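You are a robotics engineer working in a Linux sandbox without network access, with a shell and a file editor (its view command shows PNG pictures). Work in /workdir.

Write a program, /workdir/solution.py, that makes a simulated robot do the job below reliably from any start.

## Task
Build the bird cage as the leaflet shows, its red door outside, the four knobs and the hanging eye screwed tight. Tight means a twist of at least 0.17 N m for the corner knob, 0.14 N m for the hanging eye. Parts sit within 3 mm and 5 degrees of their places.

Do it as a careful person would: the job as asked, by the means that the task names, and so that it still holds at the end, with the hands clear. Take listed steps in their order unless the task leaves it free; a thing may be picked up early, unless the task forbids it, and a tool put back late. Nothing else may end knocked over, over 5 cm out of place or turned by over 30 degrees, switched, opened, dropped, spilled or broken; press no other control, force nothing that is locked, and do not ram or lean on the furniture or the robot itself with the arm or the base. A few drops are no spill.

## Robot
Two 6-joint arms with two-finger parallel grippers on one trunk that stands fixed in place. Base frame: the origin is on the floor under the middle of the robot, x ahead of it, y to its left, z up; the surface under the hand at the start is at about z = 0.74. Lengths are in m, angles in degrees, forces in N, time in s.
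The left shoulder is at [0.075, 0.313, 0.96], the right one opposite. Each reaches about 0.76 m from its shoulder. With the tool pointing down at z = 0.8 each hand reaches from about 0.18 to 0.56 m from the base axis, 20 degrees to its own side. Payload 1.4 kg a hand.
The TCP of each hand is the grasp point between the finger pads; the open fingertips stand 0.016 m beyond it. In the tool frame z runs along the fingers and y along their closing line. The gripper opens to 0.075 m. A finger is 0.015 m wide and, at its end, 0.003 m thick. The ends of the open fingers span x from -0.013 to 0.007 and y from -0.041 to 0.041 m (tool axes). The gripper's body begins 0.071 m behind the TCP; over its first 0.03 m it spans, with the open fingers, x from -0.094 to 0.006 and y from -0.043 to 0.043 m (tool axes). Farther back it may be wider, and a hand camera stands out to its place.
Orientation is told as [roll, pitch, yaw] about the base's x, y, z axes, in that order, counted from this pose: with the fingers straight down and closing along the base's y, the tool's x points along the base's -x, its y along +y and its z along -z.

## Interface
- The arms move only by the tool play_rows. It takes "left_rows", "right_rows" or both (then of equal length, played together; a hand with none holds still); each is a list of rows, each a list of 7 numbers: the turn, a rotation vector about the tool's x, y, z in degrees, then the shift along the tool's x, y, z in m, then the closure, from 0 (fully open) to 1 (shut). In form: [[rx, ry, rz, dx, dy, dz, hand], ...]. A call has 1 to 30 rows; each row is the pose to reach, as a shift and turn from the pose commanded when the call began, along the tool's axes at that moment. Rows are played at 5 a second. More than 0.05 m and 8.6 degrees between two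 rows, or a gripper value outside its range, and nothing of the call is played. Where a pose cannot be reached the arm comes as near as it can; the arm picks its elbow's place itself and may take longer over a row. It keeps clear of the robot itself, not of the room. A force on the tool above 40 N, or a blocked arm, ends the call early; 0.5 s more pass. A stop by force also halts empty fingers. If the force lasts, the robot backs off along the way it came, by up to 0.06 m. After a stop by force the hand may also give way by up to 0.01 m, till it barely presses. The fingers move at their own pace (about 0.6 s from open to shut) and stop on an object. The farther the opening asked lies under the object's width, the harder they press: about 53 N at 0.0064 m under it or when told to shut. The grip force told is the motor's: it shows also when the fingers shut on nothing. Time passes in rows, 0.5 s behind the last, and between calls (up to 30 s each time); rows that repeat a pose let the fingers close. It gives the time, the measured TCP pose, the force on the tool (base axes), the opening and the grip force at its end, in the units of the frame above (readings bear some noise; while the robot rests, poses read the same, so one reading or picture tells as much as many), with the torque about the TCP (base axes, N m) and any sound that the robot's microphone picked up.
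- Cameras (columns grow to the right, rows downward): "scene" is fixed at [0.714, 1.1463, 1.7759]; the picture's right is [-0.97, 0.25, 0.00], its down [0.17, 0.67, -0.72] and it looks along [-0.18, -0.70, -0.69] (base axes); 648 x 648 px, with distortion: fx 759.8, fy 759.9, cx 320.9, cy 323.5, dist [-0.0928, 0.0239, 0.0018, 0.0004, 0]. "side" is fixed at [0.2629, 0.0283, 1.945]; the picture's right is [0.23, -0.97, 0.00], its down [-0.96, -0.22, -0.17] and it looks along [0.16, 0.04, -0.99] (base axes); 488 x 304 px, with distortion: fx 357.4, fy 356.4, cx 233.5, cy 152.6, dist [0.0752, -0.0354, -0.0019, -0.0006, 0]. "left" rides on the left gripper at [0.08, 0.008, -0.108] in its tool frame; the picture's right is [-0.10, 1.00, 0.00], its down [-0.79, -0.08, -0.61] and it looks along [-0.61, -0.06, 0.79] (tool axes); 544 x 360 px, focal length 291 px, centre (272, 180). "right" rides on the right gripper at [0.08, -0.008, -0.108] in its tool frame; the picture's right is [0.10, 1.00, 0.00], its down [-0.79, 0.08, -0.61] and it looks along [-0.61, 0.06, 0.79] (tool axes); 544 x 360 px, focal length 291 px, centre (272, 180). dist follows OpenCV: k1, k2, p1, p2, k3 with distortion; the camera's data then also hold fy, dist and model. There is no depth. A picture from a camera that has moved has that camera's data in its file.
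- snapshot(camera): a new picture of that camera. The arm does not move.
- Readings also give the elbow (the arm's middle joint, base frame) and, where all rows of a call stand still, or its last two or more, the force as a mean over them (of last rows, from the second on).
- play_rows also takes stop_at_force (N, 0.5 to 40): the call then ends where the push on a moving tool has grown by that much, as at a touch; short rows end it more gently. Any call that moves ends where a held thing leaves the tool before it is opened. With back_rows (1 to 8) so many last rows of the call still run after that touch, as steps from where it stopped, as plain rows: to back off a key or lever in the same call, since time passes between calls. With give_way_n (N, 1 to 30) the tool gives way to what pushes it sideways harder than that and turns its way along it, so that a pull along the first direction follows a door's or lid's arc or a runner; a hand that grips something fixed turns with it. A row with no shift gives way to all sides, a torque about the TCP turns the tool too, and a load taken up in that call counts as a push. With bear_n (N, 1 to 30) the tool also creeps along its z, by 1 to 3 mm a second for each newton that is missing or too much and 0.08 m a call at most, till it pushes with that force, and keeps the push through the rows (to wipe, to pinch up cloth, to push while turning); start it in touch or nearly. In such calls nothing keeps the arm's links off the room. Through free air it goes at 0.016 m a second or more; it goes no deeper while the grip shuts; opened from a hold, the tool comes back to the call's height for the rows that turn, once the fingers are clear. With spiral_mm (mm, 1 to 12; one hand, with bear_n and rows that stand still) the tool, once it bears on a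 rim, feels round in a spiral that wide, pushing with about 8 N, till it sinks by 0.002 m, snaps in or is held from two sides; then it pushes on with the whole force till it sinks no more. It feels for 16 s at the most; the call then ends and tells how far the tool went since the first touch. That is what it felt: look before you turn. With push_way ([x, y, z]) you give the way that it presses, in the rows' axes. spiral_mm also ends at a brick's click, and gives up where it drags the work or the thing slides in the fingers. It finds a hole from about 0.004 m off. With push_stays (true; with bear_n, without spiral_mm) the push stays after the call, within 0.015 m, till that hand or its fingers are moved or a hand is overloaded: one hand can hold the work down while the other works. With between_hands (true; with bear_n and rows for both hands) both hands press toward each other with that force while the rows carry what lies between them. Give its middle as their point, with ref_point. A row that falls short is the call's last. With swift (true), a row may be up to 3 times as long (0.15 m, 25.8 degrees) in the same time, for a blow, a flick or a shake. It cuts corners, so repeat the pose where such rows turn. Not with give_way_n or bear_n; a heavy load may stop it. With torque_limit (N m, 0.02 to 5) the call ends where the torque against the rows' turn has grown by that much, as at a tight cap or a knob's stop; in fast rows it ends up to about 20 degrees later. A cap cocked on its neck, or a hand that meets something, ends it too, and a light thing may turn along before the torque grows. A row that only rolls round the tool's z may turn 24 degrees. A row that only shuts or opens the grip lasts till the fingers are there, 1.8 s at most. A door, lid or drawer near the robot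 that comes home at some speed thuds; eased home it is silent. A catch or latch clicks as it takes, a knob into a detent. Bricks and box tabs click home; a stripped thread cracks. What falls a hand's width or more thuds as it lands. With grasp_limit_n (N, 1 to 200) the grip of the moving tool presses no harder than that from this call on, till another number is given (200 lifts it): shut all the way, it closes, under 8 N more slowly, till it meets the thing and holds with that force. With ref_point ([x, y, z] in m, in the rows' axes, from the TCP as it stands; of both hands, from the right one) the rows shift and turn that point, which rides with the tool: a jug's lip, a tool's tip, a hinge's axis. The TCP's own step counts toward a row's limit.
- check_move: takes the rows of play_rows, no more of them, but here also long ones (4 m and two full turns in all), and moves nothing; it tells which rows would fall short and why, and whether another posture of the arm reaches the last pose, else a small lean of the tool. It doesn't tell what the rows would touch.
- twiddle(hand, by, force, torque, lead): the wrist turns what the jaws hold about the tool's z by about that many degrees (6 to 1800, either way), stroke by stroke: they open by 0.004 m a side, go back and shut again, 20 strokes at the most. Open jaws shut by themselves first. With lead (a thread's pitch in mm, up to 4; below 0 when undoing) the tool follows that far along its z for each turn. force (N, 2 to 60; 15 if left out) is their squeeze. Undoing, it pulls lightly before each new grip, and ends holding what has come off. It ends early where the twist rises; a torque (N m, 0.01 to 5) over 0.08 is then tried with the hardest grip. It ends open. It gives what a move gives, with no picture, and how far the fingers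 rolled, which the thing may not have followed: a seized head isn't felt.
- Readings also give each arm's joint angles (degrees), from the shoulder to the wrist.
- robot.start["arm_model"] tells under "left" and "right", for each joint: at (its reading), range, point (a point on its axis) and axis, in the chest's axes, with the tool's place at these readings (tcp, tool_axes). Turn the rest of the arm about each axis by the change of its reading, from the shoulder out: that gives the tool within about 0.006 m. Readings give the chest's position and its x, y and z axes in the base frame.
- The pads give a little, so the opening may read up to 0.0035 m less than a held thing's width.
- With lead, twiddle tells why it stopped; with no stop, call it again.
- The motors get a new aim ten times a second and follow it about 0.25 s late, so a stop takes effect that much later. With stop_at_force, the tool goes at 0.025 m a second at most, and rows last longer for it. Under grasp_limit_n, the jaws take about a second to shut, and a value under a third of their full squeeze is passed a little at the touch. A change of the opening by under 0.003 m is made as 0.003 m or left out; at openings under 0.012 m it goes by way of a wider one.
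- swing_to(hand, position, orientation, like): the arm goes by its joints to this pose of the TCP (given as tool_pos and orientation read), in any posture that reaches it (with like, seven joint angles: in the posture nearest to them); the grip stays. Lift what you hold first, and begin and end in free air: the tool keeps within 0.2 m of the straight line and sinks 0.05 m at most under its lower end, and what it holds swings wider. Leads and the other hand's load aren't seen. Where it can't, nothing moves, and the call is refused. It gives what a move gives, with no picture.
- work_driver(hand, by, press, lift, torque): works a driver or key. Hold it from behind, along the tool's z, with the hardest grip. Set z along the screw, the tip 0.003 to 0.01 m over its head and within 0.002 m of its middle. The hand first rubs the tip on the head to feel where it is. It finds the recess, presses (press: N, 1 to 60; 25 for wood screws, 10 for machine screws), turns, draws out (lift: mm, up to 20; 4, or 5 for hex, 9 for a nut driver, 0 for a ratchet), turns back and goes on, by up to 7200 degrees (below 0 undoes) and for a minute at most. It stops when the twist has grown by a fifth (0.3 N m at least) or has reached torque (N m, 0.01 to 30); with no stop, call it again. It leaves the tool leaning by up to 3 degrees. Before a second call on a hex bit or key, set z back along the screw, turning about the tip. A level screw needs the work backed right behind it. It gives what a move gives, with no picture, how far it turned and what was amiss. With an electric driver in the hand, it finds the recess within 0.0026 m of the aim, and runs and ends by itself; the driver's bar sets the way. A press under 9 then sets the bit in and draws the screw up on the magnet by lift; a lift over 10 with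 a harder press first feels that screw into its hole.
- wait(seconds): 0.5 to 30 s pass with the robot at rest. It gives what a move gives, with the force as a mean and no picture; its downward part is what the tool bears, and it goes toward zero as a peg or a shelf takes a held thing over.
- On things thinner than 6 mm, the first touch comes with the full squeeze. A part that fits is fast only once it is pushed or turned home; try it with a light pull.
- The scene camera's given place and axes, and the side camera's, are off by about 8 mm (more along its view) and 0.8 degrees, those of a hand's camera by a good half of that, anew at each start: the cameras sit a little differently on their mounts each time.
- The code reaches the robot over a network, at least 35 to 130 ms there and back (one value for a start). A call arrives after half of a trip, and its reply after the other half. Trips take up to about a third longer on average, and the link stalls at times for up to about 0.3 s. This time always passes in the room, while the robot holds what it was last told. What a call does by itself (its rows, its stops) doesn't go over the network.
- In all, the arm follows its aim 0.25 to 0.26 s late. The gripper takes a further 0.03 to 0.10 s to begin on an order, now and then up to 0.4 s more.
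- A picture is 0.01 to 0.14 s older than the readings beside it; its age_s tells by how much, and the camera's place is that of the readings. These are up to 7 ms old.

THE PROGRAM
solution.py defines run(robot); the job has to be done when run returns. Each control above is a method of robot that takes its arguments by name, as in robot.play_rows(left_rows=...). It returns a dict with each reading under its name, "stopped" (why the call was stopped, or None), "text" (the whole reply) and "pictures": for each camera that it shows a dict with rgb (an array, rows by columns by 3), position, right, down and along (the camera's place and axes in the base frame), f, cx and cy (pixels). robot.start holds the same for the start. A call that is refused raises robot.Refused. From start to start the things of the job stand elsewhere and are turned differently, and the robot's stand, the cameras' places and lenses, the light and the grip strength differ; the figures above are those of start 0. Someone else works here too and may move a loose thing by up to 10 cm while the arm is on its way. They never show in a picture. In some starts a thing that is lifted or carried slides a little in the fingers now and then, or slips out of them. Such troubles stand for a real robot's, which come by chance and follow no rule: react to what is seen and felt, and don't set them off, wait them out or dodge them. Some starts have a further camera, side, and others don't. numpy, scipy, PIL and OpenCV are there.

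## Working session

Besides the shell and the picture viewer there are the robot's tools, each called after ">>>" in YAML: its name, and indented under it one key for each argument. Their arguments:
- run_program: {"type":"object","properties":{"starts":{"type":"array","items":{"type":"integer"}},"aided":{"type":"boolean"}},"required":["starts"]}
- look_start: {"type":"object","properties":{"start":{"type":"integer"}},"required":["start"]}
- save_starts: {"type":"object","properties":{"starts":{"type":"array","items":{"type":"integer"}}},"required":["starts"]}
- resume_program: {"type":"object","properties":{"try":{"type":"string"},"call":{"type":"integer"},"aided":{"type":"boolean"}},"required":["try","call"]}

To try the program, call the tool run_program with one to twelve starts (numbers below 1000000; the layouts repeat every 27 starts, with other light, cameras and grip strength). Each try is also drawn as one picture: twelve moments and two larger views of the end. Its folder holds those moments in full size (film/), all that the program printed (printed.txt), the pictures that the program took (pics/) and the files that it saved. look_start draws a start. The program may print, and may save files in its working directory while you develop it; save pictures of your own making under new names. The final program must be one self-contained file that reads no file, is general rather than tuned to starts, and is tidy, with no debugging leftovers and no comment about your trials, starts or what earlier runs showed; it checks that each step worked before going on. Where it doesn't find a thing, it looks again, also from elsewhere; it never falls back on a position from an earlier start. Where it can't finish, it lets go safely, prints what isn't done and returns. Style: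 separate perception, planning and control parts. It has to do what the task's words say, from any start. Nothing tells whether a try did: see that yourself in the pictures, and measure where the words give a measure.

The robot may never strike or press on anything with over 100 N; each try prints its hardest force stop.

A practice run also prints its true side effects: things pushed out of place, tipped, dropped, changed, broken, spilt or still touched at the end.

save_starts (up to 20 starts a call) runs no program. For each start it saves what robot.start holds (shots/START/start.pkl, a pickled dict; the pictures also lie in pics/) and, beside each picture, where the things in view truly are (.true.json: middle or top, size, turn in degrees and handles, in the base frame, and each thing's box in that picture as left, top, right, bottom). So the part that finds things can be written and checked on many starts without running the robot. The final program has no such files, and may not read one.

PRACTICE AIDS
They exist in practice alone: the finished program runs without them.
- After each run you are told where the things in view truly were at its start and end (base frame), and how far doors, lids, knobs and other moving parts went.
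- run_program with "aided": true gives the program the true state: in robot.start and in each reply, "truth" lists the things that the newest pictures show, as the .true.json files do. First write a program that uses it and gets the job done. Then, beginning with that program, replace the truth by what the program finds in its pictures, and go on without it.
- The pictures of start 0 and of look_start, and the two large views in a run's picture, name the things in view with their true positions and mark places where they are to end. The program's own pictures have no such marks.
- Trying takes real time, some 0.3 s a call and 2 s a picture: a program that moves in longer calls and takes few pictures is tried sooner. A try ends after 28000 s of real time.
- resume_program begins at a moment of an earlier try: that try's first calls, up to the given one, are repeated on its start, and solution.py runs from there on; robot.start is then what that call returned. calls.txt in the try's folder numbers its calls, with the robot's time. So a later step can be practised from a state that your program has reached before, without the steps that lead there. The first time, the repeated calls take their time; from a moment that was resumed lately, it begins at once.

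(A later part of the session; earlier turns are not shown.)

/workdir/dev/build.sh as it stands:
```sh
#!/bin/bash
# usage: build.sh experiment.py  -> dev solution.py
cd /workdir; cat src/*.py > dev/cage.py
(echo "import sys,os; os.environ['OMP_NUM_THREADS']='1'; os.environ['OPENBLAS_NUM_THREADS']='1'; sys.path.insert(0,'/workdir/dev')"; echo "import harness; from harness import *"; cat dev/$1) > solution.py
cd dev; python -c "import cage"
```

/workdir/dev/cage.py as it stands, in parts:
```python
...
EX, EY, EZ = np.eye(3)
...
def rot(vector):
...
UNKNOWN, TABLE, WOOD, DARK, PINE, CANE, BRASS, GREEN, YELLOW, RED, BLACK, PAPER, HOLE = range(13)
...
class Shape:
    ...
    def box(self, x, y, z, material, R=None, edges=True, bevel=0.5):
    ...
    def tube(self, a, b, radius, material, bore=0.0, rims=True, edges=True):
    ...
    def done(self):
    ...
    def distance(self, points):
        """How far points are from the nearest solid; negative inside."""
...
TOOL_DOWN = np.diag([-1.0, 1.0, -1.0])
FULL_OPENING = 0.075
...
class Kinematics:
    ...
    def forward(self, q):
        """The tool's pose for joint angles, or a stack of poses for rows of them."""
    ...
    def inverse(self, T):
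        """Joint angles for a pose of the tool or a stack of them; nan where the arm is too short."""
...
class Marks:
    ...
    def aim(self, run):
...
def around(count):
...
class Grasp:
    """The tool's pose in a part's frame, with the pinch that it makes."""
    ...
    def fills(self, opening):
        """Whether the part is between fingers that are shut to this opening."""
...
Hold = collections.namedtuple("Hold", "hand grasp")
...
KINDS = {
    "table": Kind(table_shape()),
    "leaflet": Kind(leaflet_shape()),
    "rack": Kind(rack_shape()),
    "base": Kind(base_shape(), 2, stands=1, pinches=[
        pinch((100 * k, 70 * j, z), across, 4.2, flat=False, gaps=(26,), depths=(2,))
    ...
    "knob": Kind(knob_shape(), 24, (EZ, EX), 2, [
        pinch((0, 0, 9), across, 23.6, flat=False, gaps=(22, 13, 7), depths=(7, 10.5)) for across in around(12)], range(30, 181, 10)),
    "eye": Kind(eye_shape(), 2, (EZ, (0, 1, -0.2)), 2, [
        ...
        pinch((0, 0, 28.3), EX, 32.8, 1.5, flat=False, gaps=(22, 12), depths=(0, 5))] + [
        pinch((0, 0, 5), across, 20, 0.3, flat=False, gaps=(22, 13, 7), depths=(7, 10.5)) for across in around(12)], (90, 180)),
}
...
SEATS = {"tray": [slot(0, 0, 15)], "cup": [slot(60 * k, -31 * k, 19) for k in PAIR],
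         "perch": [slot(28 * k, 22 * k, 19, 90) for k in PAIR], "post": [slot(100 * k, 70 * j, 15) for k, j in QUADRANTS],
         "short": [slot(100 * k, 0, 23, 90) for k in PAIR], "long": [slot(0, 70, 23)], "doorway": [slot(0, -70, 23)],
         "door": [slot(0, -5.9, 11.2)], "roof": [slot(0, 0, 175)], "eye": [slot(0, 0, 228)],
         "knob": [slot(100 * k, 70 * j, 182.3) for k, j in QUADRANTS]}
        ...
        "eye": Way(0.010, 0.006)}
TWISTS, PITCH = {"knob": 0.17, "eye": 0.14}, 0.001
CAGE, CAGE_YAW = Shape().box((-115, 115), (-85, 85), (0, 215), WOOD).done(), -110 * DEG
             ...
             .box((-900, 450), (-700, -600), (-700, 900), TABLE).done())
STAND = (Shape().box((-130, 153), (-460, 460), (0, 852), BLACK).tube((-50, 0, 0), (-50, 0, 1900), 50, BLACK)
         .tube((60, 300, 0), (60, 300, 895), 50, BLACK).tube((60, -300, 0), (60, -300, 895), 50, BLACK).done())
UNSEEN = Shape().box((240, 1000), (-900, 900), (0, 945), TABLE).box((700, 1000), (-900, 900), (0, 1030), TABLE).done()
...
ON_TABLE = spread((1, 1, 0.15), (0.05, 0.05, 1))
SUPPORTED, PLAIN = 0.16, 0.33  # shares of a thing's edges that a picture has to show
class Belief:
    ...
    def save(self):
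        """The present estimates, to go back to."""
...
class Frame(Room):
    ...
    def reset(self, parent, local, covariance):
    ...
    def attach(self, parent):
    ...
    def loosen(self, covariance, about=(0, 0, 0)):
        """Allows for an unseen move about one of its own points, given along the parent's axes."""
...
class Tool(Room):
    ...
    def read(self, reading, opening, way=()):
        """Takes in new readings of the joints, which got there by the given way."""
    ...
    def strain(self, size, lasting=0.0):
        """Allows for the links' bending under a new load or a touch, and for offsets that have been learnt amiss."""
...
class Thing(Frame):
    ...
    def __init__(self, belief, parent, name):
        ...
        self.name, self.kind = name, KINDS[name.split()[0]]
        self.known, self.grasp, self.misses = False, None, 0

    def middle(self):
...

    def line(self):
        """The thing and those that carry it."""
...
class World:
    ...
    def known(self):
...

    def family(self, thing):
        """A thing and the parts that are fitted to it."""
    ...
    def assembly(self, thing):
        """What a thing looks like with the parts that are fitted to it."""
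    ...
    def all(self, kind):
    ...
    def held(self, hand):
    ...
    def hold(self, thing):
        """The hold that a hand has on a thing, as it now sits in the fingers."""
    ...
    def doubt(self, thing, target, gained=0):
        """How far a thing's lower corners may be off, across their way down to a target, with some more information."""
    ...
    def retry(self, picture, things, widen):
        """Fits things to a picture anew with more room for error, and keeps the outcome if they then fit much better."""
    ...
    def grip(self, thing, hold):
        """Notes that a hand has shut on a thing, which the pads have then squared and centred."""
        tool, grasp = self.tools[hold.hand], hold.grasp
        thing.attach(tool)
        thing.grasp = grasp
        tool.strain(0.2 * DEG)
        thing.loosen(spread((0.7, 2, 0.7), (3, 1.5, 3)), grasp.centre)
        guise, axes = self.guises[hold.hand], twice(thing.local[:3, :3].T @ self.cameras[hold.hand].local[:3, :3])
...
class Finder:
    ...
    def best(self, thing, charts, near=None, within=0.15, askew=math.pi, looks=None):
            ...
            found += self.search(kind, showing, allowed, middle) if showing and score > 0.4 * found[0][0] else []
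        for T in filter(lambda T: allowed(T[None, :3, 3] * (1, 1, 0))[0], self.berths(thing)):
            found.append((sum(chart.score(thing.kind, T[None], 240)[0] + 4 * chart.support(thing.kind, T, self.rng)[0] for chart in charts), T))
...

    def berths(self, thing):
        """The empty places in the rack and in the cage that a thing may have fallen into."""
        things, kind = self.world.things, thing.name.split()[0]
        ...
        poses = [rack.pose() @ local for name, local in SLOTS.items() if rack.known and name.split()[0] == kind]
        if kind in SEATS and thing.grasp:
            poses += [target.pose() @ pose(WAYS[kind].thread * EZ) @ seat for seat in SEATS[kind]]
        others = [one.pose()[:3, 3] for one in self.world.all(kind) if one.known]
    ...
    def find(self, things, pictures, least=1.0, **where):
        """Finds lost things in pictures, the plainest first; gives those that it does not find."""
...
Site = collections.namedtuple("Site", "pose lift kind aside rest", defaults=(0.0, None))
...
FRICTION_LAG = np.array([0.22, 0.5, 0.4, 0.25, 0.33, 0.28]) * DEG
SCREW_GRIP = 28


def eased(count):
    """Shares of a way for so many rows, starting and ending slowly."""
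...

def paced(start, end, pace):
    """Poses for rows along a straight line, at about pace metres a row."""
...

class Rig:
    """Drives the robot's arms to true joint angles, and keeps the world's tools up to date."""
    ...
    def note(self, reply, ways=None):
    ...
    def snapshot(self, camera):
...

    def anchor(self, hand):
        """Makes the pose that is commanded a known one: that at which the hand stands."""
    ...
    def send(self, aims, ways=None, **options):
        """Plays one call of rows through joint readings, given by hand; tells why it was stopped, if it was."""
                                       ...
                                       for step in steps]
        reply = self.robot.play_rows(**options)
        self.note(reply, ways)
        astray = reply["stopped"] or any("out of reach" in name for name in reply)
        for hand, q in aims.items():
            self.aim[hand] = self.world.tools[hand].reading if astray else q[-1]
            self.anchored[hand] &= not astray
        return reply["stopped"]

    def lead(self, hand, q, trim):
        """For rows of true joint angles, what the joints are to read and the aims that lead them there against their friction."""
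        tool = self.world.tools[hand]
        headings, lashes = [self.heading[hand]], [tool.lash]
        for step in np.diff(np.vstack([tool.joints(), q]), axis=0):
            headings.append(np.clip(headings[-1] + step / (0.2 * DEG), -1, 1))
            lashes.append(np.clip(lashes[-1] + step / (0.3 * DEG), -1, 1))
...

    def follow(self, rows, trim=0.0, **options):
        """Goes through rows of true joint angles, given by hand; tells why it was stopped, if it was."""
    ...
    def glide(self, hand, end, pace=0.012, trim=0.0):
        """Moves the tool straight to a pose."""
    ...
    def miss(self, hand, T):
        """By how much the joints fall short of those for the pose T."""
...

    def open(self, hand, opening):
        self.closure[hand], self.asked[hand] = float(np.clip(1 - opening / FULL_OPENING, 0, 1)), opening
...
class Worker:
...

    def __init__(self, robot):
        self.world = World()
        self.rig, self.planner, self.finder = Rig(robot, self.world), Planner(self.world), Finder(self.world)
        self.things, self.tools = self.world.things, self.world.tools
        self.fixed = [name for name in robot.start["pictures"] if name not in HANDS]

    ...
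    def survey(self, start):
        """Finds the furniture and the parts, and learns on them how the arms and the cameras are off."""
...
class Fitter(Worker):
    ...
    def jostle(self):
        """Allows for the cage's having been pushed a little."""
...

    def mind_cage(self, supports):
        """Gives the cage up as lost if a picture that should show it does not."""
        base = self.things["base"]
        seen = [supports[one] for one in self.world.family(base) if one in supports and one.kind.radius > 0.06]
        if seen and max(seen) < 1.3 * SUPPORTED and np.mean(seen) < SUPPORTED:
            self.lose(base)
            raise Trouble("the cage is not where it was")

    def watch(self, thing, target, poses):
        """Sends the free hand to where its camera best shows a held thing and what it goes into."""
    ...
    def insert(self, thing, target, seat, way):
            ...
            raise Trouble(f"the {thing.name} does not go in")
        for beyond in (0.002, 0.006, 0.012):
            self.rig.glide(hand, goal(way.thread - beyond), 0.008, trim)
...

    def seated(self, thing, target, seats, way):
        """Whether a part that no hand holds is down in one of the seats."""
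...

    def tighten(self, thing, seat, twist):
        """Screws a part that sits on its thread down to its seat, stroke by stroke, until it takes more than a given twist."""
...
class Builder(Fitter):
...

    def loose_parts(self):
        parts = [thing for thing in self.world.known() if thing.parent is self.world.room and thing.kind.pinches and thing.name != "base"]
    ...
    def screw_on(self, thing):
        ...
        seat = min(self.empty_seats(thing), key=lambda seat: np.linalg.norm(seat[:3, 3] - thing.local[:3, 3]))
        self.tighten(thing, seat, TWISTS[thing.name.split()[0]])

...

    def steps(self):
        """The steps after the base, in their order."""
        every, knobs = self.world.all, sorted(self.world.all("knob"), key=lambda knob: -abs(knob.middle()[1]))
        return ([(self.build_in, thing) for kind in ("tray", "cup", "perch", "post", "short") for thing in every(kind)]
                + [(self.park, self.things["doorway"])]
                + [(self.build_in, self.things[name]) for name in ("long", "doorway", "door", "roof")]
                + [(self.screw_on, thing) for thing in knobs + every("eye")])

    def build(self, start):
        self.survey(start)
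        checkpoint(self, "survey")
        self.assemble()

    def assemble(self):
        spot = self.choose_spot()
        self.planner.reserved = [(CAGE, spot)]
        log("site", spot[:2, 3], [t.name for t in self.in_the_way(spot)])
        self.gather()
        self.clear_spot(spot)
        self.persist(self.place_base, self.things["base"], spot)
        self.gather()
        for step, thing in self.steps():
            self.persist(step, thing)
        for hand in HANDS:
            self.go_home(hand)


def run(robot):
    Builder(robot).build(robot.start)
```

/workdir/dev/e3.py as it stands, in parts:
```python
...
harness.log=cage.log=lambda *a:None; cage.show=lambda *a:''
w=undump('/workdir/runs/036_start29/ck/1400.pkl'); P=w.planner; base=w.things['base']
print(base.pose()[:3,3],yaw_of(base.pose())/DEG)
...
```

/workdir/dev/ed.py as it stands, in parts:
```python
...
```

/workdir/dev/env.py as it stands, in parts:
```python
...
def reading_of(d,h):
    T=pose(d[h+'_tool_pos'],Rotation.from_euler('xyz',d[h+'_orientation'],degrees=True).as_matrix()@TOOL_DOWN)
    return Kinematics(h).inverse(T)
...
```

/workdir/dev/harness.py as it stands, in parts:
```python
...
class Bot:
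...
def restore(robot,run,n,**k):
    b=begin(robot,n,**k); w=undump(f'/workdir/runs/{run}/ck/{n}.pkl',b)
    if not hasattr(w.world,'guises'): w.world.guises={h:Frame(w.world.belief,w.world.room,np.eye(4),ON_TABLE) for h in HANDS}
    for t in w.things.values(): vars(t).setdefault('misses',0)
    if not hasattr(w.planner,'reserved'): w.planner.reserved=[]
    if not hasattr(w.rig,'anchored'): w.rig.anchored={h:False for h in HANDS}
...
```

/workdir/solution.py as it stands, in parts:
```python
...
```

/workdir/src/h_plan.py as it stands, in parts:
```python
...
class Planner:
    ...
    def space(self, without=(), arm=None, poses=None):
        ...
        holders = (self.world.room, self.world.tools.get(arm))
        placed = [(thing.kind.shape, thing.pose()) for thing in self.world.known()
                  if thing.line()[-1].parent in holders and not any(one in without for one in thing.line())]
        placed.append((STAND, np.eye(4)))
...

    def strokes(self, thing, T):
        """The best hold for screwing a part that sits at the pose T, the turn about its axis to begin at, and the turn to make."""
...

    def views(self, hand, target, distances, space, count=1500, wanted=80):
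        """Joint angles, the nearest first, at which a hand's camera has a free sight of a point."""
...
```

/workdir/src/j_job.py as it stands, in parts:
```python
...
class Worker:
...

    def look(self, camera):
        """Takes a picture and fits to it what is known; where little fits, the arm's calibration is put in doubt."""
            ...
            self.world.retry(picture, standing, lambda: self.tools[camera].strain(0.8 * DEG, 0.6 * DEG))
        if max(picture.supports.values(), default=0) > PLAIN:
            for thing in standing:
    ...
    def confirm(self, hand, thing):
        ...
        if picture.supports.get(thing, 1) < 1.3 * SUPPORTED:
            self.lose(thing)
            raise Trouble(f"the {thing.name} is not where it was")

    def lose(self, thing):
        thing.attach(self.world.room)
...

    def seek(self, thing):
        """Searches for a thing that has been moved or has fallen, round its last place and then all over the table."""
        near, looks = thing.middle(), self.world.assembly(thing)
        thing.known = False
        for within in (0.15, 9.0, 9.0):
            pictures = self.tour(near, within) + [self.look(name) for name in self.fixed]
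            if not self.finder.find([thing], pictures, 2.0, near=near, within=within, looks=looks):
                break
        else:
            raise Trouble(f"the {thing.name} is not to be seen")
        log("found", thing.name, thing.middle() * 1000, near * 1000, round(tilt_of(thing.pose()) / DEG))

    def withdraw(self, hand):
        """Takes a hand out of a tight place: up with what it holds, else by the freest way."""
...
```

```bash
cd /workdir/runs; grep -h "score" 03[4-6]*/log.txt | awk '{k=$3; s=($4 ~ /^[0-9]$/ ? $5 : $4); a[k]=a[k]" "int(s)} END{for(k in a) print k, a[k]}' | while read k r; do echo $k $(echo $r | tr ' ' '\n' | sort -n | tr '\n' ' ' | cut -c1-110); done; cd ../dev; ./L 036_start28 150 | sed -n '/^\[491\] CHECKPOINT/,/^\[557\] route/p' | grep -v ANCHOR | head -24; python ov.py 036_start28 s0.9 c2 494 496 $(ls ../runs/036_start28/ov | grep jpg | awk -F_ '$1+0>499 && $1+0<512 {print $1+0}' | head -2)
```

```text
base 9 9 10 10 10 10 11 11 11 11 11 12 12 13 13 13 13 13 13 13 13 14 14 14 14 15 15
leaflet 9 10 10 17 18 19 19 19 19 19 20 20 20 20 20 20 20 20 21 21
knob 2 3 3 4 4 5 5 6 6 6 6 6 6 6 6 7 7 7 7 7 7 7 7 8 8 8 8 8 8 8 9 9 9 9 9 9 9 9 9 10 10 10 10 10 10 10 10 11 11 11
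cup 5 7 8 9 9 10 10 10 10 10 10 10 10 11 12 13 13 13 14 14 14 15 15 16 17 20 21 22 23 23 23 24 24 24 26 27 27 27 2
roof 6 7 7 8 12 13 13 13 13 13 13 13 13 13 13 13 13 13 13 14
doorway 2 3
rack 8 8 9 9 9 9 9 9 9 9 9 10 10 10 10 11 11 11 12 12
eye 2 3 5 5 6 7 7 8 9 9 10 11 11 11 11 15 15 15 19
door 3 8 9 9 10 10 11 11 12 12 12 13 13 14 15 19 21 21 24 25 27
tray 4 7 7 7 8 9 9 9 10 10 10 12 12 13 13 13 13 13 13 13
[491] CHECKPOINT long 1030s 751r
[491] route doorway 6.9 l[0,0,104]p90>air r[0,0,144]p45>seat
[494]    retry 1 doorway 0.28 0.3
[494]    retry 1 doorway 0.28 0
[496]    retry 1 doorway 0.32 0.31
[496]    retry 1 doorway 0.32 0
[498] at [-1.2 0.1 0.0 | 0.2 -0.1 -0.1] -1.1
[499] STOPPED stopped in row 6 (left hand): the held thing left the tool; the commanded pose is now the measured one
[499] TROUBLE the left arm was stopped: stopped in row 6 (left hand): the held thing left the tool; the commanded pose is now the measured one
[500] MOVED doorway [475. 378. 796.] 179.0 90 from estimate 9000
[557]    score doorway 3.1 [ 594. -148.  755.] 84
[557] found doorway [ 593.73 -147.76  754.64] [479.21 379.36 822.96] 84
[557] route doorway inf NONE
```

View /workdir/tmp/a.png

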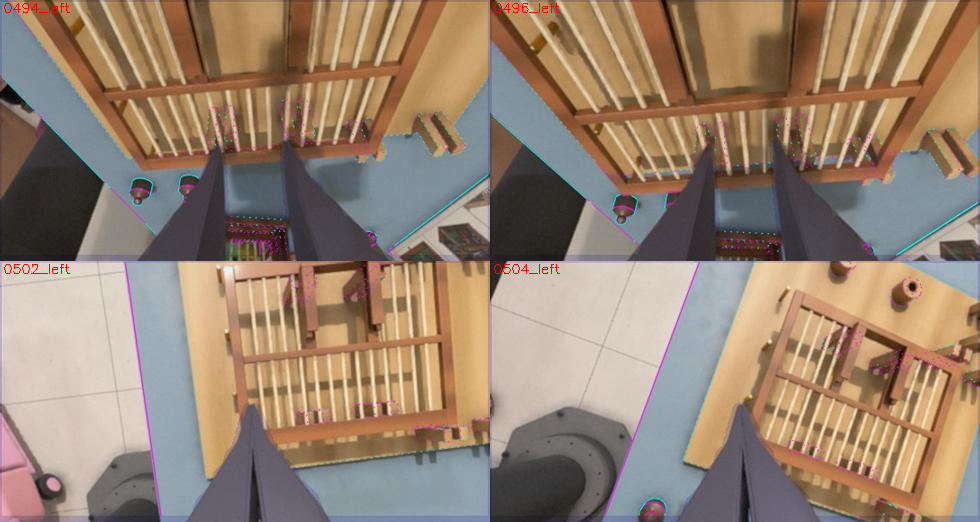

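```bash
cd /workdir/dev; sed -n 1,16p ../src/a_geom.py; cat > e.py <<'E'
from ed import *
# ---- rig
between('i_ctrl','        reply = self.robot.play_rows(**options)','    def lead(','''        reply = self.robot.play_rows(**options)
        self.note(reply, ways)
        stopped = reply["stopped"]
        for hand, q in aims.items():
            reading = self.world.tools[hand].reading
            self.aim[hand] = reading if reply["stopped"] else q[-1]
            if any(name.startswith(f"{hand} hand out of reach") for name in reply):
                self.anchored[hand] = False
                if travel(reading, self.aim[hand]) > 0.02:
                    self.anchor(hand)
                    stopped = "it would meet the robot"
        return stopped

''')
between('i_ctrl','    def follow(self','    def line(self','''    def cuts(self, hand, aims):
        """Into how many rows each step from one aim to the next has to be cut."""
        shifts, angles = strides(self.nominal[hand].forward(np.vstack([self.aim[hand], aims])))
        return np.ceil(np.maximum(shifts / 0.046, angles / (8.2 * DEG)) + 1e-6)

    def follow(self, rows, trim=0.0, pause=0, **options):
        """Goes through rows of true joint angles, given by hand, after some rows of pause; tells why it was stopped, if it was."""
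        if np.isnan(list(rows.values())).any():
            raise Trouble(f"the {' or '.join(rows)} arm cannot reach")
        led = {hand: self.lead(hand, q, trim) for hand, q in rows.items()}
        cuts = np.max([self.cuts(hand, aims) for hand, (_, aims) in led.items()], 0)
        times = np.concatenate([np.zeros(pause)] + [k + np.arange(1, count + 1) / count for k, count in enumerate(cuts)])
        led = {hand: (resampled(self.world.tools[hand].reading, ways, times), resampled(self.aim[hand], aims, times))
               for hand, (ways, aims) in led.items()}
        for first in range(0, len(times), 30):
            ways, aims = ({hand: pair[k][first:first + 30] for hand, pair in led.items()} for k in (0, 1))
            stopped = self.send(aims, ways, **options)
            if stopped:
                self.heading |= {hand: np.zeros(6) for hand in rows}
                return stopped
        return None

    def rows(self, hand, corners, pace):
        """Joint angles for rows along straight legs in joint space, at about pace metres a row."""
        arm, rows = self.world.tools[hand].arm, []
        for a, b in zip(corners, corners[1:]):
            shifts, angles = strides(arm.forward(np.linspace(a, b, 9)))
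            length = max(8 * shifts.max(), 0.3 * 8 * angles.max(), 0.35 * np.abs(b - a).max())
            rows.append(a + (b - a) * eased(int(1.5 * length / pace) + 3)[:, None])
        return np.vstack(rows + [corners[-1:]])

''')
sub('i_ctrl','''class Rig:''','''def strides(poses):
    """The shifts and the angles from each pose to the next."""
    steps = np.array([gap(U, T) for T, U in zip(poses, poses[1:])])
    return np.linalg.norm(steps[:, :3], axis=1), np.linalg.norm(steps[:, 3:], axis=1)


def resampled(start, rows, times):
    """Rows at broken numbers, counted from a start."""
    return np.column_stack([np.interp(times, np.arange(len(column)), column) for column in np.vstack([start, rows]).T])


class Rig:''')
sub('i_ctrl','''    def anchor(self''','''    def rest(self):
        self.note(self.robot.wait(seconds=0.5))

    def anchor(self''')
sub('i_ctrl','SCREW_GRIP = 28\n','')
sub('i_ctrl','''    def open(self, hand''','''    def stroke(self, hand, opening, force, poses, trim, **options):
        """Opens or shuts the fingers and then takes the tool through poses; tells why it was stopped, if it was."""
        self.closure[hand] = max(1 - opening / FULL_OPENING, 0.0)
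        return self.follow({hand: self.world.tools[hand].arm.inverse(np.array(poses))}, trim, 2, grasp_limit_n=force, **options)

    def open(self, hand''')
sub('e_kit','box((-130, 153), (-460, 460), (0, 852), BLACK)','box((-130, 160), (-460, 460), (0, 860), BLACK)')
sub('e_kit','.tube((60, 300, 0), (60, 300, 895), 50, BLACK).tube((60, -300, 0), (60, -300, 895), 50, BLACK)','.tube((60, 300, 0), (60, 300, 895), 58, BLACK).tube((60, -300, 0), (60, -300, 895), 58, BLACK)')
sub('e_kit','TWISTS, PITCH = {"knob": 0.17, "eye": 0.14}, 0.001','TWISTS, SCREW_GRIPS, PITCH = {"knob": 0.17, "eye": 0.14}, {"knob": 28, "eye": 22}, 0.001')
sub('e_kit','range(30, 181, 10)','range(30, 151, 10)')
sub('e_kit','for across in around(12)], (90, 180))','for across in around(12)], (90,))')
# ---- world
sub('f_world','''        self.known, self.grasp, self.misses = False, None, 0
''','''        self.known, self.stands, self.grasp, self.source, self.misses = False, False, None, None, 0
''')
sub('f_world','''    def family(self''','''    def solids(self):
        """The things that are known, and those that are missed where they stood and may still be near."""
        return [thing for thing in self.things.values() if all(one.known or one.stands for one in thing.line())]

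    def lose(self, thing):
        thing.known, thing.stands = False, not isinstance(thing.parent, Tool) and (thing.known or thing.stands)
        thing.attach(self.room)

    def family(self''')
sub('f_world','''        tool, grasp = self.tools[hold.hand], hold.grasp
        thing.attach(tool)
''','''        tool, grasp = self.tools[hold.hand], hold.grasp
        if not isinstance(thing.parent, Tool):
            thing.source = thing.pose()
        thing.attach(tool)
''')
sub('h_plan','for thing in self.world.known()\n                  if thing.line()','for thing in self.world.solids()\n                  if thing.line()')
sub('g_find','''        if kind in SEATS and thing.grasp:
            poses += [''','''        if thing.grasp:
            poses += [thing.source] + [''')
sub('g_find','"""The empty places in the rack and in the cage that a thing may have fallen into."""','"""The empty places that a thing may have fallen into: in the rack, in the cage and where it was picked up."""')
sub('g_find','''        for T in filter(lambda T: allowed''','''        found = [(score, T) for score, T in found if self.has_room(thing, T)]
        for T in filter(lambda T: allowed''')
sub('g_find','''    def berths(self''','''    def has_room(self, thing, T):
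        """Whether a thing at the pose T would not lie deep inside another part."""
        points = apply(T, thing.kind.points[::5])
        return all(np.mean(one.kind.shape.distance(apply(inv(one.pose()), points)) < -0.002) < 0.03
                   for one in self.world.known() if one.kind.pinches and thing not in one.line())

    def berths(self''')
# ---- worker
between('j_job','    def look(self','        if max(picture.supports.values()','''    def look(self, camera, only=None):
        """Takes a picture and fits to it what is known; where little fits even with the arm at rest, its calibration is put in doubt."""
        for at_rest in (False, True):
            picture = self.rig.snapshot(camera)
            saved, picture.supports = self.world.belief.save(), self.world.observe(picture, only)
            standing = [thing for thing in picture.supports if thing.line()[-1].parent is self.world.room]
            if camera not in HANDS or len(standing) < 3 or np.mean([picture.supports[thing] for thing in standing]) > 0.24:
                break
            log("   poor", at_rest, len(standing), round(np.mean([picture.supports[thing] for thing in standing]), 2))
            if at_rest:
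                self.world.retry(picture, standing, lambda: self.tools[camera].strain(0.8 * DEG, 0.6 * DEG))
            else:
                self.world.belief.restore(saved)
                self.rig.rest()
''')
between('j_job','    def lose(self','    def withdraw(','''    def seek(self, thing):
        """Searches for a thing that has been moved or has fallen, round its last place and then all over the table."""
        near, looks = thing.middle(), self.world.assembly(thing)
        self.world.lose(thing)
        for within, by_hand in [(0.15, False)] * (thing.name == "base") + [(0.15, True), (9.0, True), (9.0, True)]:
            pictures = (self.tour(near, within) if by_hand else []) + [self.look(name) for name in self.fixed]
            if not self.finder.find([thing], pictures, 2 + 15 * thing.kind.radius, near=near, within=within, looks=looks):
                break
        else:
            raise Trouble(f"the {thing.name} is not to be seen")
        log("found", thing.name, thing.middle() * 1000, near * 1000, round(tilt_of(thing.pose()) / DEG))

''')
s=open('/workdir/src/j_job.py').read().replace('self.lose(thing)','self.world.lose(thing)'); open('/workdir/src/j_job.py','w').write(s)
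# ---- fitter
between('k_fit','    def mind_cage(','    def watch(','''    def mind_cage(self, supports):
        """Has the fixed camera look for the cage if a hand's picture that should show it does not."""
        base = self.things["base"]
        seen = [supports[one] for one in self.world.family(base) if one in supports and one.kind.radius > 0.06]
        if seen and max(seen) < 1.3 * SUPPORTED and np.mean(seen) < SUPPORTED:
            self.confirm("scene", base)
            raise Trouble("the cage does not show where it was thought to be")

''')
between('k_fit','        for beyond in (0.002','    def seated(','''        for beyond in (0.002, 0.008):
            self.rig.glide(hand, goal(way.thread - beyond), 0.008, trim)
            log("bottom", mm(offset()), self.rig.reply[f"{hand}_contact_force"])
            if height() < way.thread + min(0.015, (mouth - way.thread) / 2):
                break
        thing.attach(target)
        self.let_go(hand, thing.grasp.opening)
        self.judge(thing, pose(way.thread * EZ) @ seat)
        log("  left", mm(offset()), tru(self, thing))

    def judge(self, thing, seat):
        """Learns from both hands' pictures whether a part that has been let go has sunk to its seat or has stuck where it was."""
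        self.jostle()
        pictures = [self.look(hand, [one for one in self.world.known() if one is not thing]) for hand in HANDS]
        saved, outcomes = self.world.belief.save(), []
        for local in [seat] + [thing.local] * int(gap(thing.local, seat)[2] > 0.002):
            self.world.belief.restore(saved)
            thing.reset(thing.parent, local, spread((0.7, 0.7, 0.8 if thing.kind.swings else 0.4), (0.6, 0.6, 1.5)))
            supports = [support for picture in pictures for support in self.world.observe(picture, [thing]).values()]
            outcomes.append((sum(supports), max(supports, default=1), self.world.belief.save()))
        log("  judge", [np.round(one[:2], 2) for one in outcomes])
        _, support, estimate = max(outcomes, key=lambda outcome: outcome[0])
        self.world.belief.restore(estimate)
        if support < 0.7 * SUPPORTED:
            self.world.lose(thing)
            raise Trouble(f"the {thing.name} is not in its seat")

''')
between('k_fit','    def tighten(',None,'''    def tighten(self, thing, seat):
        """Screws a part that sits on its thread down to its seat, until it twice running takes more than the twist asked."""
        firm = self.screw(thing, seat, 0)
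        for _ in range(6):
            if firm >= 2:
                break
            firm = self.screw(thing, seat, firm, by_faces=True)
        self.jostle()
        thing.loosen(spread((0.3, 0.3, 1.5), 1))
        for hand in HANDS:
            self.look(hand)
        log("  screwed", firm, mm(gap(thing.local, seat)))
        if firm < 2 or thing.local[2, 3] - seat[2, 3] > 0.0035:
            raise Trouble(f"the {thing.name} does not come tight on its seat")

    def screw(self, thing, seat, firm, by_faces=False):
        """Turns a part stroke by stroke with one hand; counts on the strokes in a row that have met the twist asked.

        A ring is taken by its faces and across its rim in turn; as only the faces take a real twist, it is left when it gets firm."""
        base, kind, ring = self.things["base"], thing.name.split()[0], thing.kind is KINDS["eye"]
        (hand, grasp), start, swing = self.planner.strokes(thing, base.pose() @ seat, yaw_of(thing.local) if ring and by_faces else None)
        log("strokes", hand, round(tilt_of(grasp.tool @ pose(R=TOOL_DOWN)) / DEG), start / DEG, swing / DEG)
        tool, end, trim, idle = self.tools[hand], start - swing, np.zeros(6), [0.07]

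        def place(angle):
            local = pose((*(thing.local[:2, 3] + seat[:2, 3]) / 2, max(thing.local[2, 3], seat[2, 3])), rot_z(angle))
            return base.pose() @ local @ grasp.tool

        def arc(a, b, step):
            return [place(angle) for angle in a + (b - a) * ramped(int(abs(b - a) / step) + 3)]

        def grip_angle():
            """The angle farthest from the stroke's end at which the pads meet the part squarely."""
            return start - (start - yaw_of(thing.local) + 12 * DEG) % (math.pi / 2) + 12 * DEG if ring else start

        def reached():
            return end + swing / 2 + wrap(yaw_of(inv(base.pose()) @ tool.pose() @ inv(grasp.tool)) - end - swing / 2)

        self.approach(thing, hand, lambda: place(grip_angle()), grasp.opening)
        for stroke in range(int(8 * 2 * math.pi / swing)):
            first, force = grip_angle(), SCREW_GRIPS[kind]
            stopped = self.rig.stroke(hand, 0, force, arc(first, end, (3 if firm or by_faces else 7) * DEG), trim, torque_limit=TWISTS[kind])
            torque, across = self.rig.reply[f"{hand}_wrist_torque"][2], ring and abs(wrap(first - yaw_of(thing.local), math.pi)) > 0.8
            if not (stopped and across) and not (grasp.fills(tool.opening) or ring and 0.003 < tool.opening < 0.036):
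                self.let_go(hand, grasp.opening)
                raise Trouble(f"the {hand} hand missed the {thing.name}")
            met, across = bool(stopped) or torque > np.median(idle) + 1.3 * TWISTS[kind], across or ring and tool.opening > 0.025
            firm, idle = firm + 1 if met and not across else 0, idle + [torque] * (not met)
            log(" stroke", stroke, round(tool.opening * 1000, 1), round((first - reached()) / DEG), round(torque, 2), firm,
                mm(gap(tool.pose(), place(reached()))), self.rig.reply[f"{hand}_contact_force"])
            if firm == 1:
                self.rig.stroke(hand, 0, force, arc(reached(), max(reached() - 15 * DEG, end - 5 * DEG), 3 * DEG), trim)
                log("   extra", self.rig.reply[f"{hand}_wrist_torque"][2])
            thing.local = pose(thing.local[:3, 3] - PITCH * (first - reached()) / (2 * math.pi) * EZ,
                               rot_z(reached() + across * math.pi / 2))
            thing.loosen(spread((0.1, 0.1, 0.3), (0.3, 0.3, 12 if met else 5)))
            if firm == 2 or ring and (met or by_faces):
                break
            if self.rig.stroke(hand, grasp.opening, 200, arc(reached(), grip_angle(), 8 * DEG), trim):
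                raise Trouble(f"the {hand} hand has met something at the {thing.name}")
            trim += 0.3 * self.rig.miss(hand, place(grip_angle()))
            if ring or stroke % 3 == 0:
                self.jostle()
                self.look(hand)
                log("     ", mm(gap(thing.local, seat)))
        self.let_go(hand, grasp.opening)
        self.look(hand)
        return firm
''')
sub('i_ctrl','''def paced(''','''def ramped(count):
    """Shares of a way for so many rows, even but for the first and the last."""
    steps = np.minimum(np.minimum(np.arange(count), np.arange(count)[::-1]) + 1, 2.5)
    return np.cumsum(steps) / steps.sum()


def paced(''')
sub('l_job','self.tighten(thing, seat, TWISTS[thing.name.split()[0]])','self.tighten(thing, seat)')
between('h_plan','    def strokes(self','    def views(','''    def strokes(self, thing, T, yaw=None):
        """The best hold for screwing a part that sits at the pose T, the turn about its axis to begin at, and the turn to make.

        With a yaw, the stroke begins there or half a turn from there, and may be short."""
        space, options, step = self.space([thing]), [], 10 * DEG
        angles = (yaw or 0.0) - np.arange(36) * step
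        sites = [Site(T @ pose(R=rot_z(angle)), 0.0, "seat") for angle in angles]
        grasps = [Grasp(shifted(grasp.tool, 0.002 * EZ), grasp.hold, grasp.opening, 0.0) for grasp in thing.kind.grasps
                  if grasp.hold is thing.kind.pinches[0] and grasp.tool[2, 2] < -0.2 and grasp.tool[:3, 1] @ grasp.across > 0
                  and grasp.opening == grasp.width + grasp.hold[5][0]]
        choices = list(itertools.product(range(36), thing.kind.swings) if yaw is None else itertools.product((0, 18), range(20, 91, 10)))
        for hand in HANDS:
            arm = self.world.tools[hand].arm
            for grasp, costs in zip(grasps, self.reach(hand, grasps, sites)):
                near = np.flatnonzero(costs < 2)
                if len(near):
                    gaps = space.clearance(arm, arm.inverse(np.array([sites[k].pose @ grasp.tool for k in near])), grasp.opening)
                    costs[near] += np.where(gaps > 0.0015, np.exp(-gaps / 0.002), np.inf)
                for first, count in choices:
                    worst = costs[(first + np.arange(count // 10 + 1)) % 36].max()
                    if worst < 2:
                        options.append((worst + 200 / count + grasp.tool[2, 2], Hold(hand, grasp), angles[first], count * DEG))
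        if not options:
            raise Trouble(f"no hand can turn the {thing.name}")
        return min(options, key=lambda option: option[0])[1:]

''')
E
python e.py; grep -n "lose(" ../src/*.py | cut -c1-120; sed -i "s/    for t in w.things.values(): vars(t).setdefault('misses',0)/    for t in w.things.values(): [vars(t).setdefault(*a) for a in (('misses',0),('stands',False),('source',t.pose()))]/" harness.py; cat x10.py; grep -n "^def \|^class " ../src/a_geom.py | cut -d: -f2 | tr '\n' ' '
```

```text
"""Builds the bird cage with two arms.

Parts of the program: geometry (frames, the kit's shapes, the arms), perception (edge fitting of
those shapes in pictures), planning (reach and clearance), control (moves and visual servoing)
and the job's steps.  Lengths are in m; angles are in radians unless a name says otherwise.
"""
import collections
import contextlib
import functools
import itertools
import math

import cv2
import numpy as np
from scipy.sparse import csgraph
from scipy.spatial.distance import cdist
../src/f_world.py:199:    def lose(self, thing):
../src/j_job.py:136:            self.world.lose(thing)
../src/j_job.py:142:        self.world.lose(thing)
../src/j_job.py:155:            self.world.lose(thing)
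../src/j_job.py:222:                self.world.lose(thing)
../src/k_fit.py:106:            self.world.lose(thing)
def run(robot):
    w=restore(robot,'031_start12',716,states=True); T=w.things; base=T['base']
    try:
        knob=T['knob 1']; hand='left'; tool=w.tools[hand]; g,R0,span=w.stroke
        def at(a): return base.pose()@pose(knob.local[:3,3])@R0@pose(R=rot_z(-a))@g.tool
        def ang(): return round(-gap(tool.pose(),at(0))[5]/DEG,1)
        for F in (15,25,35,53,53):
            op=w.rig.shut(hand,F); o=[]
            for a0 in np.arange(0,120,8)*DEG:
                w.rig.follow(hand,tool.arm.inverse(np.array([at(a0+a*DEG) for a in (2,4,6,8)])))
                r=w.rig.reply; o.append(f"{ang()-a0/DEG-8:.1f}/{r['left_wrist_torque'][2]:.2f}/{r['left_opening']*1e3:.1f}")
            log(F,r['left_grip_force'],' '.join(o))
            w.rig.open(hand,g.opening)
            w.rig.move(hand,tool.arm.inverse(np.array([at(a) for a in span*(1-eased(22))])))
            knob.loosen(spread((.1,.1,1),.2)); s=w.look(hand).supports.get(knob); log('    ',knob.local[2,3]*1e3,base.pose()[:2,3]*1e3,yaw_of(base.pose())/DEG)
            checkpoint(w)
    except Exception: log(traceback.format_exc())
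def unit(v) def rot_x(a) def rot_y(a) def rot_z(a) def skew(v) def rot(vector) def rotvec(R) def pose(p=(0, 0, 0), R=None) def flat_pose(x, y, yaw, z=TABLE_Z) def inv(T) def apply(T, points) def shifted(T, offset) def turned(T, R, about) def nudge(T, d) def gap(T, U) def lever(arm) def twice(R) def spread(shift, turn) def yaw_of(T) def tilt_of(T) def wrap(a, period=2 * math.pi) def align(a, b) 
```

```bash
cd /workdir/dev; cat > e.py <<'E'
from ed import *
between('k_fit','    def tighten(',None,'''    def tighten(self, thing, seat):
        """Screws a part that sits on its thread down to its seat, until it twice running takes more than the twist asked."""
        firm, ring = 0, thing.kind is KINDS["eye"]
        for bout in range(9 if ring else 1):
            firm = self.screw(thing, seat, firm, ring and bout > 0 and thing.local[2, 3] - seat[2, 3] < 0.003)
            if firm == 2:
                break
        self.jostle()
        thing.loosen(spread((0.3, 0.3, 1.5), 1))
        for hand in HANDS:
            self.look(hand)
        log("  screwed", firm, mm(gap(thing.local, seat)))
        if firm < 2 or thing.local[2, 3] - seat[2, 3] > 0.0035:
            raise Trouble(f"the {thing.name} does not come tight on its seat")

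    def screw(self, thing, seat, firm, by_faces):
        """Turns a part stroke by stroke with one hand, and counts on how many strokes in a row have met the twist asked.

        A ring that runs free is taken by its faces and across its rim in turn; only its faces take a real twist."""
        base, kind, ring = self.things["base"], thing.name.split()[0], thing.kind is KINDS["eye"]
        (hand, grasp), start, swing = self.planner.strokes(thing, base.pose() @ seat, yaw_of(thing.local) if by_faces else None)
        log("strokes", hand, round(tilt_of(grasp.tool @ pose(R=TOOL_DOWN)) / DEG), start / DEG, swing / DEG)
        tool, trim, idle = self.tools[hand], np.zeros(6), [0.07]

        def place(angle):
            local = pose((*(thing.local[:2, 3] + seat[:2, 3]) / 2, max(thing.local[2, 3], seat[2, 3])), rot_z(angle))
            return base.pose() @ local @ grasp.tool

        def arc(a, b, step):
            return [place(angle) for angle in a + (b - a) * ramped(int(abs(b - a) / step) + 3)]

        def grip_angle():
            """The angle nearest to the stroke's start at which the pads meet the part squarely."""
            if by_faces:
                return start - wrap(start - yaw_of(thing.local), math.pi)
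            return start - (start - yaw_of(thing.local) + 12 * DEG) % (math.pi / 2) + 12 * DEG if ring else start

        def reached():
            return start - swing / 2 + wrap(yaw_of(inv(base.pose()) @ tool.pose() @ inv(grasp.tool)) - start + swing / 2)

        self.approach(thing, hand, lambda: place(grip_angle()), grasp.opening)
        for stroke in range(int(8 * 2 * math.pi / swing)):
            first, force, twist = grip_angle(), SCREW_GRIPS[kind], TWISTS[kind]
            end, pace = min(start - swing, first - 10 * DEG), (3 if firm or by_faces else 7) * DEG
            stopped = self.rig.stroke(hand, 0, force, arc(first, end, pace), trim, torque_limit=twist) or ""
            torque, across = self.rig.reply[f"{hand}_wrist_torque"][2], ring and (tool.opening > 0.024 or "left the tool" in stopped)
            met = "torque" in stopped or torque > np.median(idle) + 1.3 * twist or bool(across and stopped)
            if stopped and not met or not (across or grasp.fills(tool.opening) or ring and tool.opening > grasp.width):
                self.let_go(hand, grasp.opening)
                raise Trouble(f"the {hand} hand has lost the {thing.name}")
            firm, idle = firm + 1 if met and not across else 0, idle + [torque] * (not met)
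            log(" stroke", stroke, round(tool.opening * 1000, 1), round((first - reached()) / DEG), round(torque, 2), firm,
                mm(gap(tool.pose(), place(reached()))), self.rig.reply[f"{hand}_contact_force"])
            if firm == 1:
                self.rig.stroke(hand, 0, force, arc(reached(), max(reached() - 15 * DEG, end - 5 * DEG), 3 * DEG), trim)
                log("   extra", self.rig.reply[f"{hand}_wrist_torque"][2])
            sunk = PITCH * (first - reached()) / (2 * math.pi)
            thing.local = pose(thing.local[:3, 3] - sunk * EZ, rot_z(reached() + across * math.pi / 2))
            thing.loosen(spread((0.1, 0.1, 0.3), (0.3, 0.3, 15 if met else 5)))
            if firm == 2 or by_faces or ring and met:
                break
            if self.rig.stroke(hand, grasp.opening, 200, arc(reached(), grip_angle(), 8 * DEG), trim):
                raise Trouble(f"the {hand} hand has met something at the {thing.name}")
            trim += 0.3 * self.rig.miss(hand, place(grip_angle()))
            if ring or stroke % 3 == 0:
                self.jostle()
                self.look(hand)
                log("     ", mm(gap(thing.local, seat)))
        self.let_go(hand, grasp.opening)
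        self.look(hand)
        return firm
''')
sub('i_ctrl','''        reply = self.robot.play_rows(**options)
''','''        try:
            reply = self.robot.play_rows(**options)
        except self.robot.Refused as refusal:
            self.anchored |= {hand: False for hand in aims}
            return str(refusal)
''')
between('l_job','    def steps(self',None,'''    def steps(self):
        """The steps after the base, in their order."""
        every, knobs = self.world.all, sorted(self.world.all("knob"), key=lambda knob: -abs(knob.middle()[1]))
        return ([(self.build_in, thing) for kind in ("tray", "cup", "perch", "post", "short") for thing in every(kind)]
                + [(self.park, self.things["doorway"])]
                + [(self.build_in, self.things[name]) for name in ("long", "doorway", "door", "roof")]
                + [(self.screw_on, thing) for thing in knobs + every("eye")])

    def lay_out(self):
        """Makes room for the cage, and puts its base there."""
        spot = self.choose_spot()
        self.planner.reserved = [(CAGE, spot)]
        log("site", spot[:2, 3], [t.name for t in self.in_the_way(spot)])
        self.gather()
        self.clear_spot(spot)
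        self.persist(self.place_base, self.things["base"], spot)
        self.gather()

    def assemble(self):
        for step, thing in self.steps():
            if (step, thing) not in self.done:
                self.persist(step, thing)
                self.done.append((step, thing))

    def undone(self):
        return [thing.name for step, thing in self.steps() if step != self.park and (step, thing) not in self.done]

    def stand_back(self):
        """Sets down what the hands still hold, and takes them clear of the work."""
        for hand in HANDS:
            thing = self.world.held(hand)
            with contextlib.suppress(Trouble):
                if thing:
                    self.persist(self.put_aside, thing, tries=2)
        for hand in HANDS * 2:
            try:
                self.go_home(hand)
            except Trouble:
                with contextlib.suppress(Trouble):
                    self.withdraw(hand)


def run(robot):
    builder = Builder(robot)
    try:
        builder.survey(robot.start)
        checkpoint(builder, "survey")
        builder.lay_out()
        builder.assemble()
        print("The cage is built; its knobs and its eye are tight.")
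    except Trouble as trouble:
        print(f"Stopped because {trouble}. Not in place or not tight: {', '.join(builder.undone())}.")
    builder.stand_back()
''')
sub('l_job','''    def loose_parts(self):''','''    def __init__(self, robot):
        super().__init__(robot)
        self.done = []

    def loose_parts(self):''')
E
python e.py; cat fake.py
```

```text
"""plans the whole job offline from survey checkpoints: fake.py run ..."""
from env import *
OUT=[]
cage.checkpoint=lambda *a:0; cage.mm=mm; cage.show=show; cage.tru=lambda *a:''
def lg(*a):
    if a[0]=='carriage': OUT.append(f'c{a[1]:.1f}')
    if a[0]=='site': OUT.append(f'{a[1]}')
    if a[0]=='route' and (a[3].count('>')!=1 or a[2]>7) and a[2]<99: OUT.append(f'{a[1]} {a[2]} {a[3]}')
cage.log=lg
class Fake(Builder):
    def bring(s,thing,goals,liking=0.0,rough=False):
        legs=s.planner.route(thing,goals,liking,rough)
        if rough: OUT.append('(rough)')
        if legs is None:
            s.__class__=Builder; dump((s,thing,goals,liking),f'/tmp/nr_{s.tag}_{thing.name.replace(" ","")}.pkl'); s.__class__=Fake
            raise NoWay('no route '+thing.name)
        site=legs[-1][1]; thing.reset(s.world.room,site.pose if site.rest is None else site.rest,ON_TABLE); return site
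    def insert(s,thing,target,seat,way): thing.reset(target,pose(way.thread*EZ)@seat,ON_TABLE)
    def place_base(s,base,spot):
        holds,way=s.planner.carriage(base,[spot@t for t in base.kind.twins]); base.reset(s.world.room,spot,ON_TABLE)
        OUT.append('B'+' '.join(f"{h.hand[0]}{(h.grasp.centre*100).round().astype(int)}p{math.degrees(math.acos(-h.grasp.tool[2,2])):.0f}" for h in holds)+f' up{(way[1][2,3]-way[0][2,3])*1e3:.0f}')
    def catch_up(s,t):
        if not t.known: raise Trouble('unknown '+t.name)
    def withdraw(s,h): pass
    def go_home(s,h): pass
    def seek(s,t): raise Trouble('unknown '+t.name)
    def persist(s,step,thing,*a,tries=3):
        try: Builder.persist(s,step,thing,*a,tries=tries)
        except Trouble as t:
            if tries<3: raise
            OUT.append('FAIL '+thing.name); thing.known=False
    def tighten(s,thing,seat,twist):
        h,a,sw=s.planner.strokes(thing,s.things['base'].pose()@seat); s.sw.append(f"{h.hand[0]}{sw/DEG:.0f}"); thing.local=seat
if __name__=='__main__':
  for run in sys.argv[1:]:
    d=glob.glob(f'/workdir/runs/{run}*')[0]; f=min((f for f in glob.glob(d+'/ck/[0-9]*.pkl')),key=lambda f:int(f.split('/')[-1][:-4]))
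    w=undump(f); w.__class__=Fake; w.sw=[]; w.tag=d.split('start')[-1]; OUT.clear(); t0=time.time(); w.planner.reserved=[]
    w.assemble()
    import re
    print(w.tag,f'{time.time()-t0:.0f}s',' '.join(w.sw),'|',re.sub(r'\[-?\d+,-?\d+,-?\d+\]','',';'.join(OUT).replace('>seat','').replace("'",'').replace('knob ','k').replace('>table','>T')),flush=True)
```

```bash
cd /workdir/dev; sed -i "s/    if not hasattr(w.planner,'reserved')/    vars(w).setdefault('done',[])\n    if not hasattr(w.planner,'reserved')/" harness.py; sed -i 's/def tighten(s,thing,seat,twist)/def tighten(s,thing,seat)/; s/^    w.assemble()/    upgrade(w); w.lay_out(); w.assemble()/' fake.py; python - <<'E'
s=open('harness.py').read()
s=s.replace("""b=begin(robot,n,**k); w=undump(f'/workdir/runs/{run}/ck/{n}.pkl',b)
""","""b=begin(robot,n,**k); return upgrade(undump(f'/workdir/runs/{run}/ck/{n}.pkl',b))
def upgrade(w):
""")
open('harness.py','w').write(s)
E
cat > xfull.py <<'E'
def run(robot):
    try: cage.run(begin(robot,states=False)); log('END')
    except Exception: log(traceback.format_exc())
E
cat > smoke.py <<'E'
"""a robot that follows its rows exactly and sees nothing: smoke test"""
from env import *
cage.log=lambda *a:print(R.n,*a) if V else 0; cage.mm=mm; cage.show=show; cage.tru=lambda *a:''; cage.checkpoint=lambda *a:0
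V=True
class Ideal:
    class Refused(Exception): pass
    def __init__(s,w): s.w=w; s.n=0; s.T={h:w.rig.nominal[h].forward(w.rig.aim[h]) for h in HANDS}; s.op={h:w.tools[h].opening for h in HANDS}; s.width=.0236; s.stops=[]; s.rows=0
    def reply(s,stopped=None):
        s.n+=1; r={'stopped':stopped}
        for h in HANDS: r|={h+'_tool_pos':s.T[h][:3,3],h+'_orientation':Rotation.from_matrix(s.T[h][:3,:3]@TOOL_DOWN).as_euler('xyz',degrees=True),h+'_opening':s.op[h],h+'_contact_force':[0,0,0],h+'_wrist_torque':[0,0,.05]}
        return r
    def wait(s,**k): return s.reply()
    def swing_to(s,**k): return s.reply()
    def play_rows(s,**k):
        for h in HANDS:
            rows=k.get(h+'_rows')
            if rows:
                assert len(rows)<=30; s.rows+=len(rows); P=[np.eye(4)]+[pose(r[3:6],rot(np.array(r[:3])*DEG)) for r in rows]; a,b=strides(P); assert a.max()<.05 and b.max()<8.6*DEG
                s.T[h]=s.T[h]@P[-1]; s.op[h]=max((1-rows[-1][6])*.075,s.width)
        return s.reply('torque grew' if 'torque_limit' in k and s.stops and s.stops.pop(0) else None)
    def snapshot(s,camera): s.n+=1; return {'pictures':{camera:dict(rgb=np.zeros((360,544,3),'uint8'),f=290.7,cx=272,cy=180,position=(0,0,0),right=EX,down=EY,along=EZ)}}
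if __name__=='__main__':
    w=upgrade(undump('/workdir/runs/036_start29/ck/1400.pkl')); R=w.rig.robot=Ideal(w); base=w.things['base']
    w.look=lambda *a:0
    k=w.things['knob 1']; seat=min(SEATS['knob'],key=lambda s:np.linalg.norm(s[:3,3]-k.local[:3,3])); R.stops=[0,0,1,1]; w.tighten(k,seat); print(R.rows)
    e=w.things['eye']; e.reset(base,SEATS['eye'][0]@pose(.002*EZ),ON_TABLE); R.width=.004; R.stops=[0,0,1,0,1,1]; w.tighten(e,SEATS['eye'][0]); del w.look
    try: w.judge(k,seat@pose(-.005*EZ))
    except Trouble as t: print(t)
    w.stand_back(); print(w.undone())
E
python smoke.py 2>&1 | tail -40 | cut -c1-150
```

```text
0 strokes right 30 -70.0 130.0
4  stroke 0 23.6 130 0.05 0 [0.4 1.0 -1.3 | -0.4 0.0 0.0] [0, 0, 0]
5       [-0.9 0.9 0.0 | 0.0 0.0 159.9]
6  stroke 1 23.6 130 0.05 0 [0.2 1.2 -0.8 | -0.4 -0.1 0.0] [0, 0, 0]
8  stroke 2 23.6 130 0.05 1 [0.1 1.3 -0.4 | -0.4 -0.3 0.0] [0, 0, 0]
9    extra 0.05
11  stroke 3 23.6 80 0.05 2 [-0.3 1.4 -0.4 | -0.3 -0.1 0.0] [0, 0, 0]
13   screwed 2 [-0.9 0.9 -0.9 | 0.0 0.0 -149.9]
207
13 strokes right 45 -160.0 90.0
13 ANCHOR left [ 0.  0.  0. -0.  0.  0.]
19  stroke 0 4.0 70 0.05 0 [0.0 1.5 -1.4 | -0.3 0.0 0.0] [0, 0, 0]
20       [0.0 0.0 1.8 | 0.0 0.0 109.8]
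21  stroke 1 4.0 90 0.05 0 [-0.3 1.5 -0.8 | -0.2 -0.1 -0.0] [0, 0, 0]
22       [0.0 0.0 1.6 | 0.0 0.0 109.8]
23  stroke 2 4.0 90 0.05 1 [-0.6 1.5 -0.4 | -0.1 -0.2 -0.0] [0, 0, 0]
24    extra 0.05
26 strokes left 45 104.79226461302983 90.0
32  stroke 0 4.0 90 0.05 2 [1.5 0.2 -1.4 | -0.1 0.3 0.0] [0, 0, 0]
34   screwed 2 [0.0 0.0 1.0 | 0.0 0.0 14.7]
35    poor False 6 0.0
37    poor True 6 0.0
37    retry 6 table 0.0 0.0
38    poor False 11 0.0
40    poor True 11 0.0
40    retry 11 leaflet 0.0 0.0
40   judge [array([0., 0.]), array([0., 0.])]
the knob 1 is not in its seat
['tray', 'cup 1', 'cup 2', 'perch 1', 'perch 2', 'post 1', 'post 2', 'post 3', 'post 4', 'short 1', 'short 2', 'long', 'doorway', 'door', 'roof', 'kno
```

```bash
cd /workdir/dev; ./build.sh xfull.py; (nohup sh -c 'while true; do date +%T; top -b -n 2 -d 5 | awk "/^top/{n++} n==2" | head -18 | cut -c1-90; sleep 120; done' > /workdir/tmp/top.txt 2>&1 &) ; df -h /workdir | tail -1
```

```text
/dev/vda        252G  5.0G   77G   7% /
```

>>> run_program:
  starts: [45,46,47,48,49,50,51,52]
  aided: true

```text
start 45: the simulator could not run this start; take another

start 46: the simulator could not run this start; take another

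start 47: the simulator could not run this start; take another

start 48: the simulator could not run this start; take another

start 49: the simulator could not run this start; take another

start 50: the simulator could not run this start; take another

start 51: the simulator could not run this start; take another

start 52: the simulator could not run this start; take another
```

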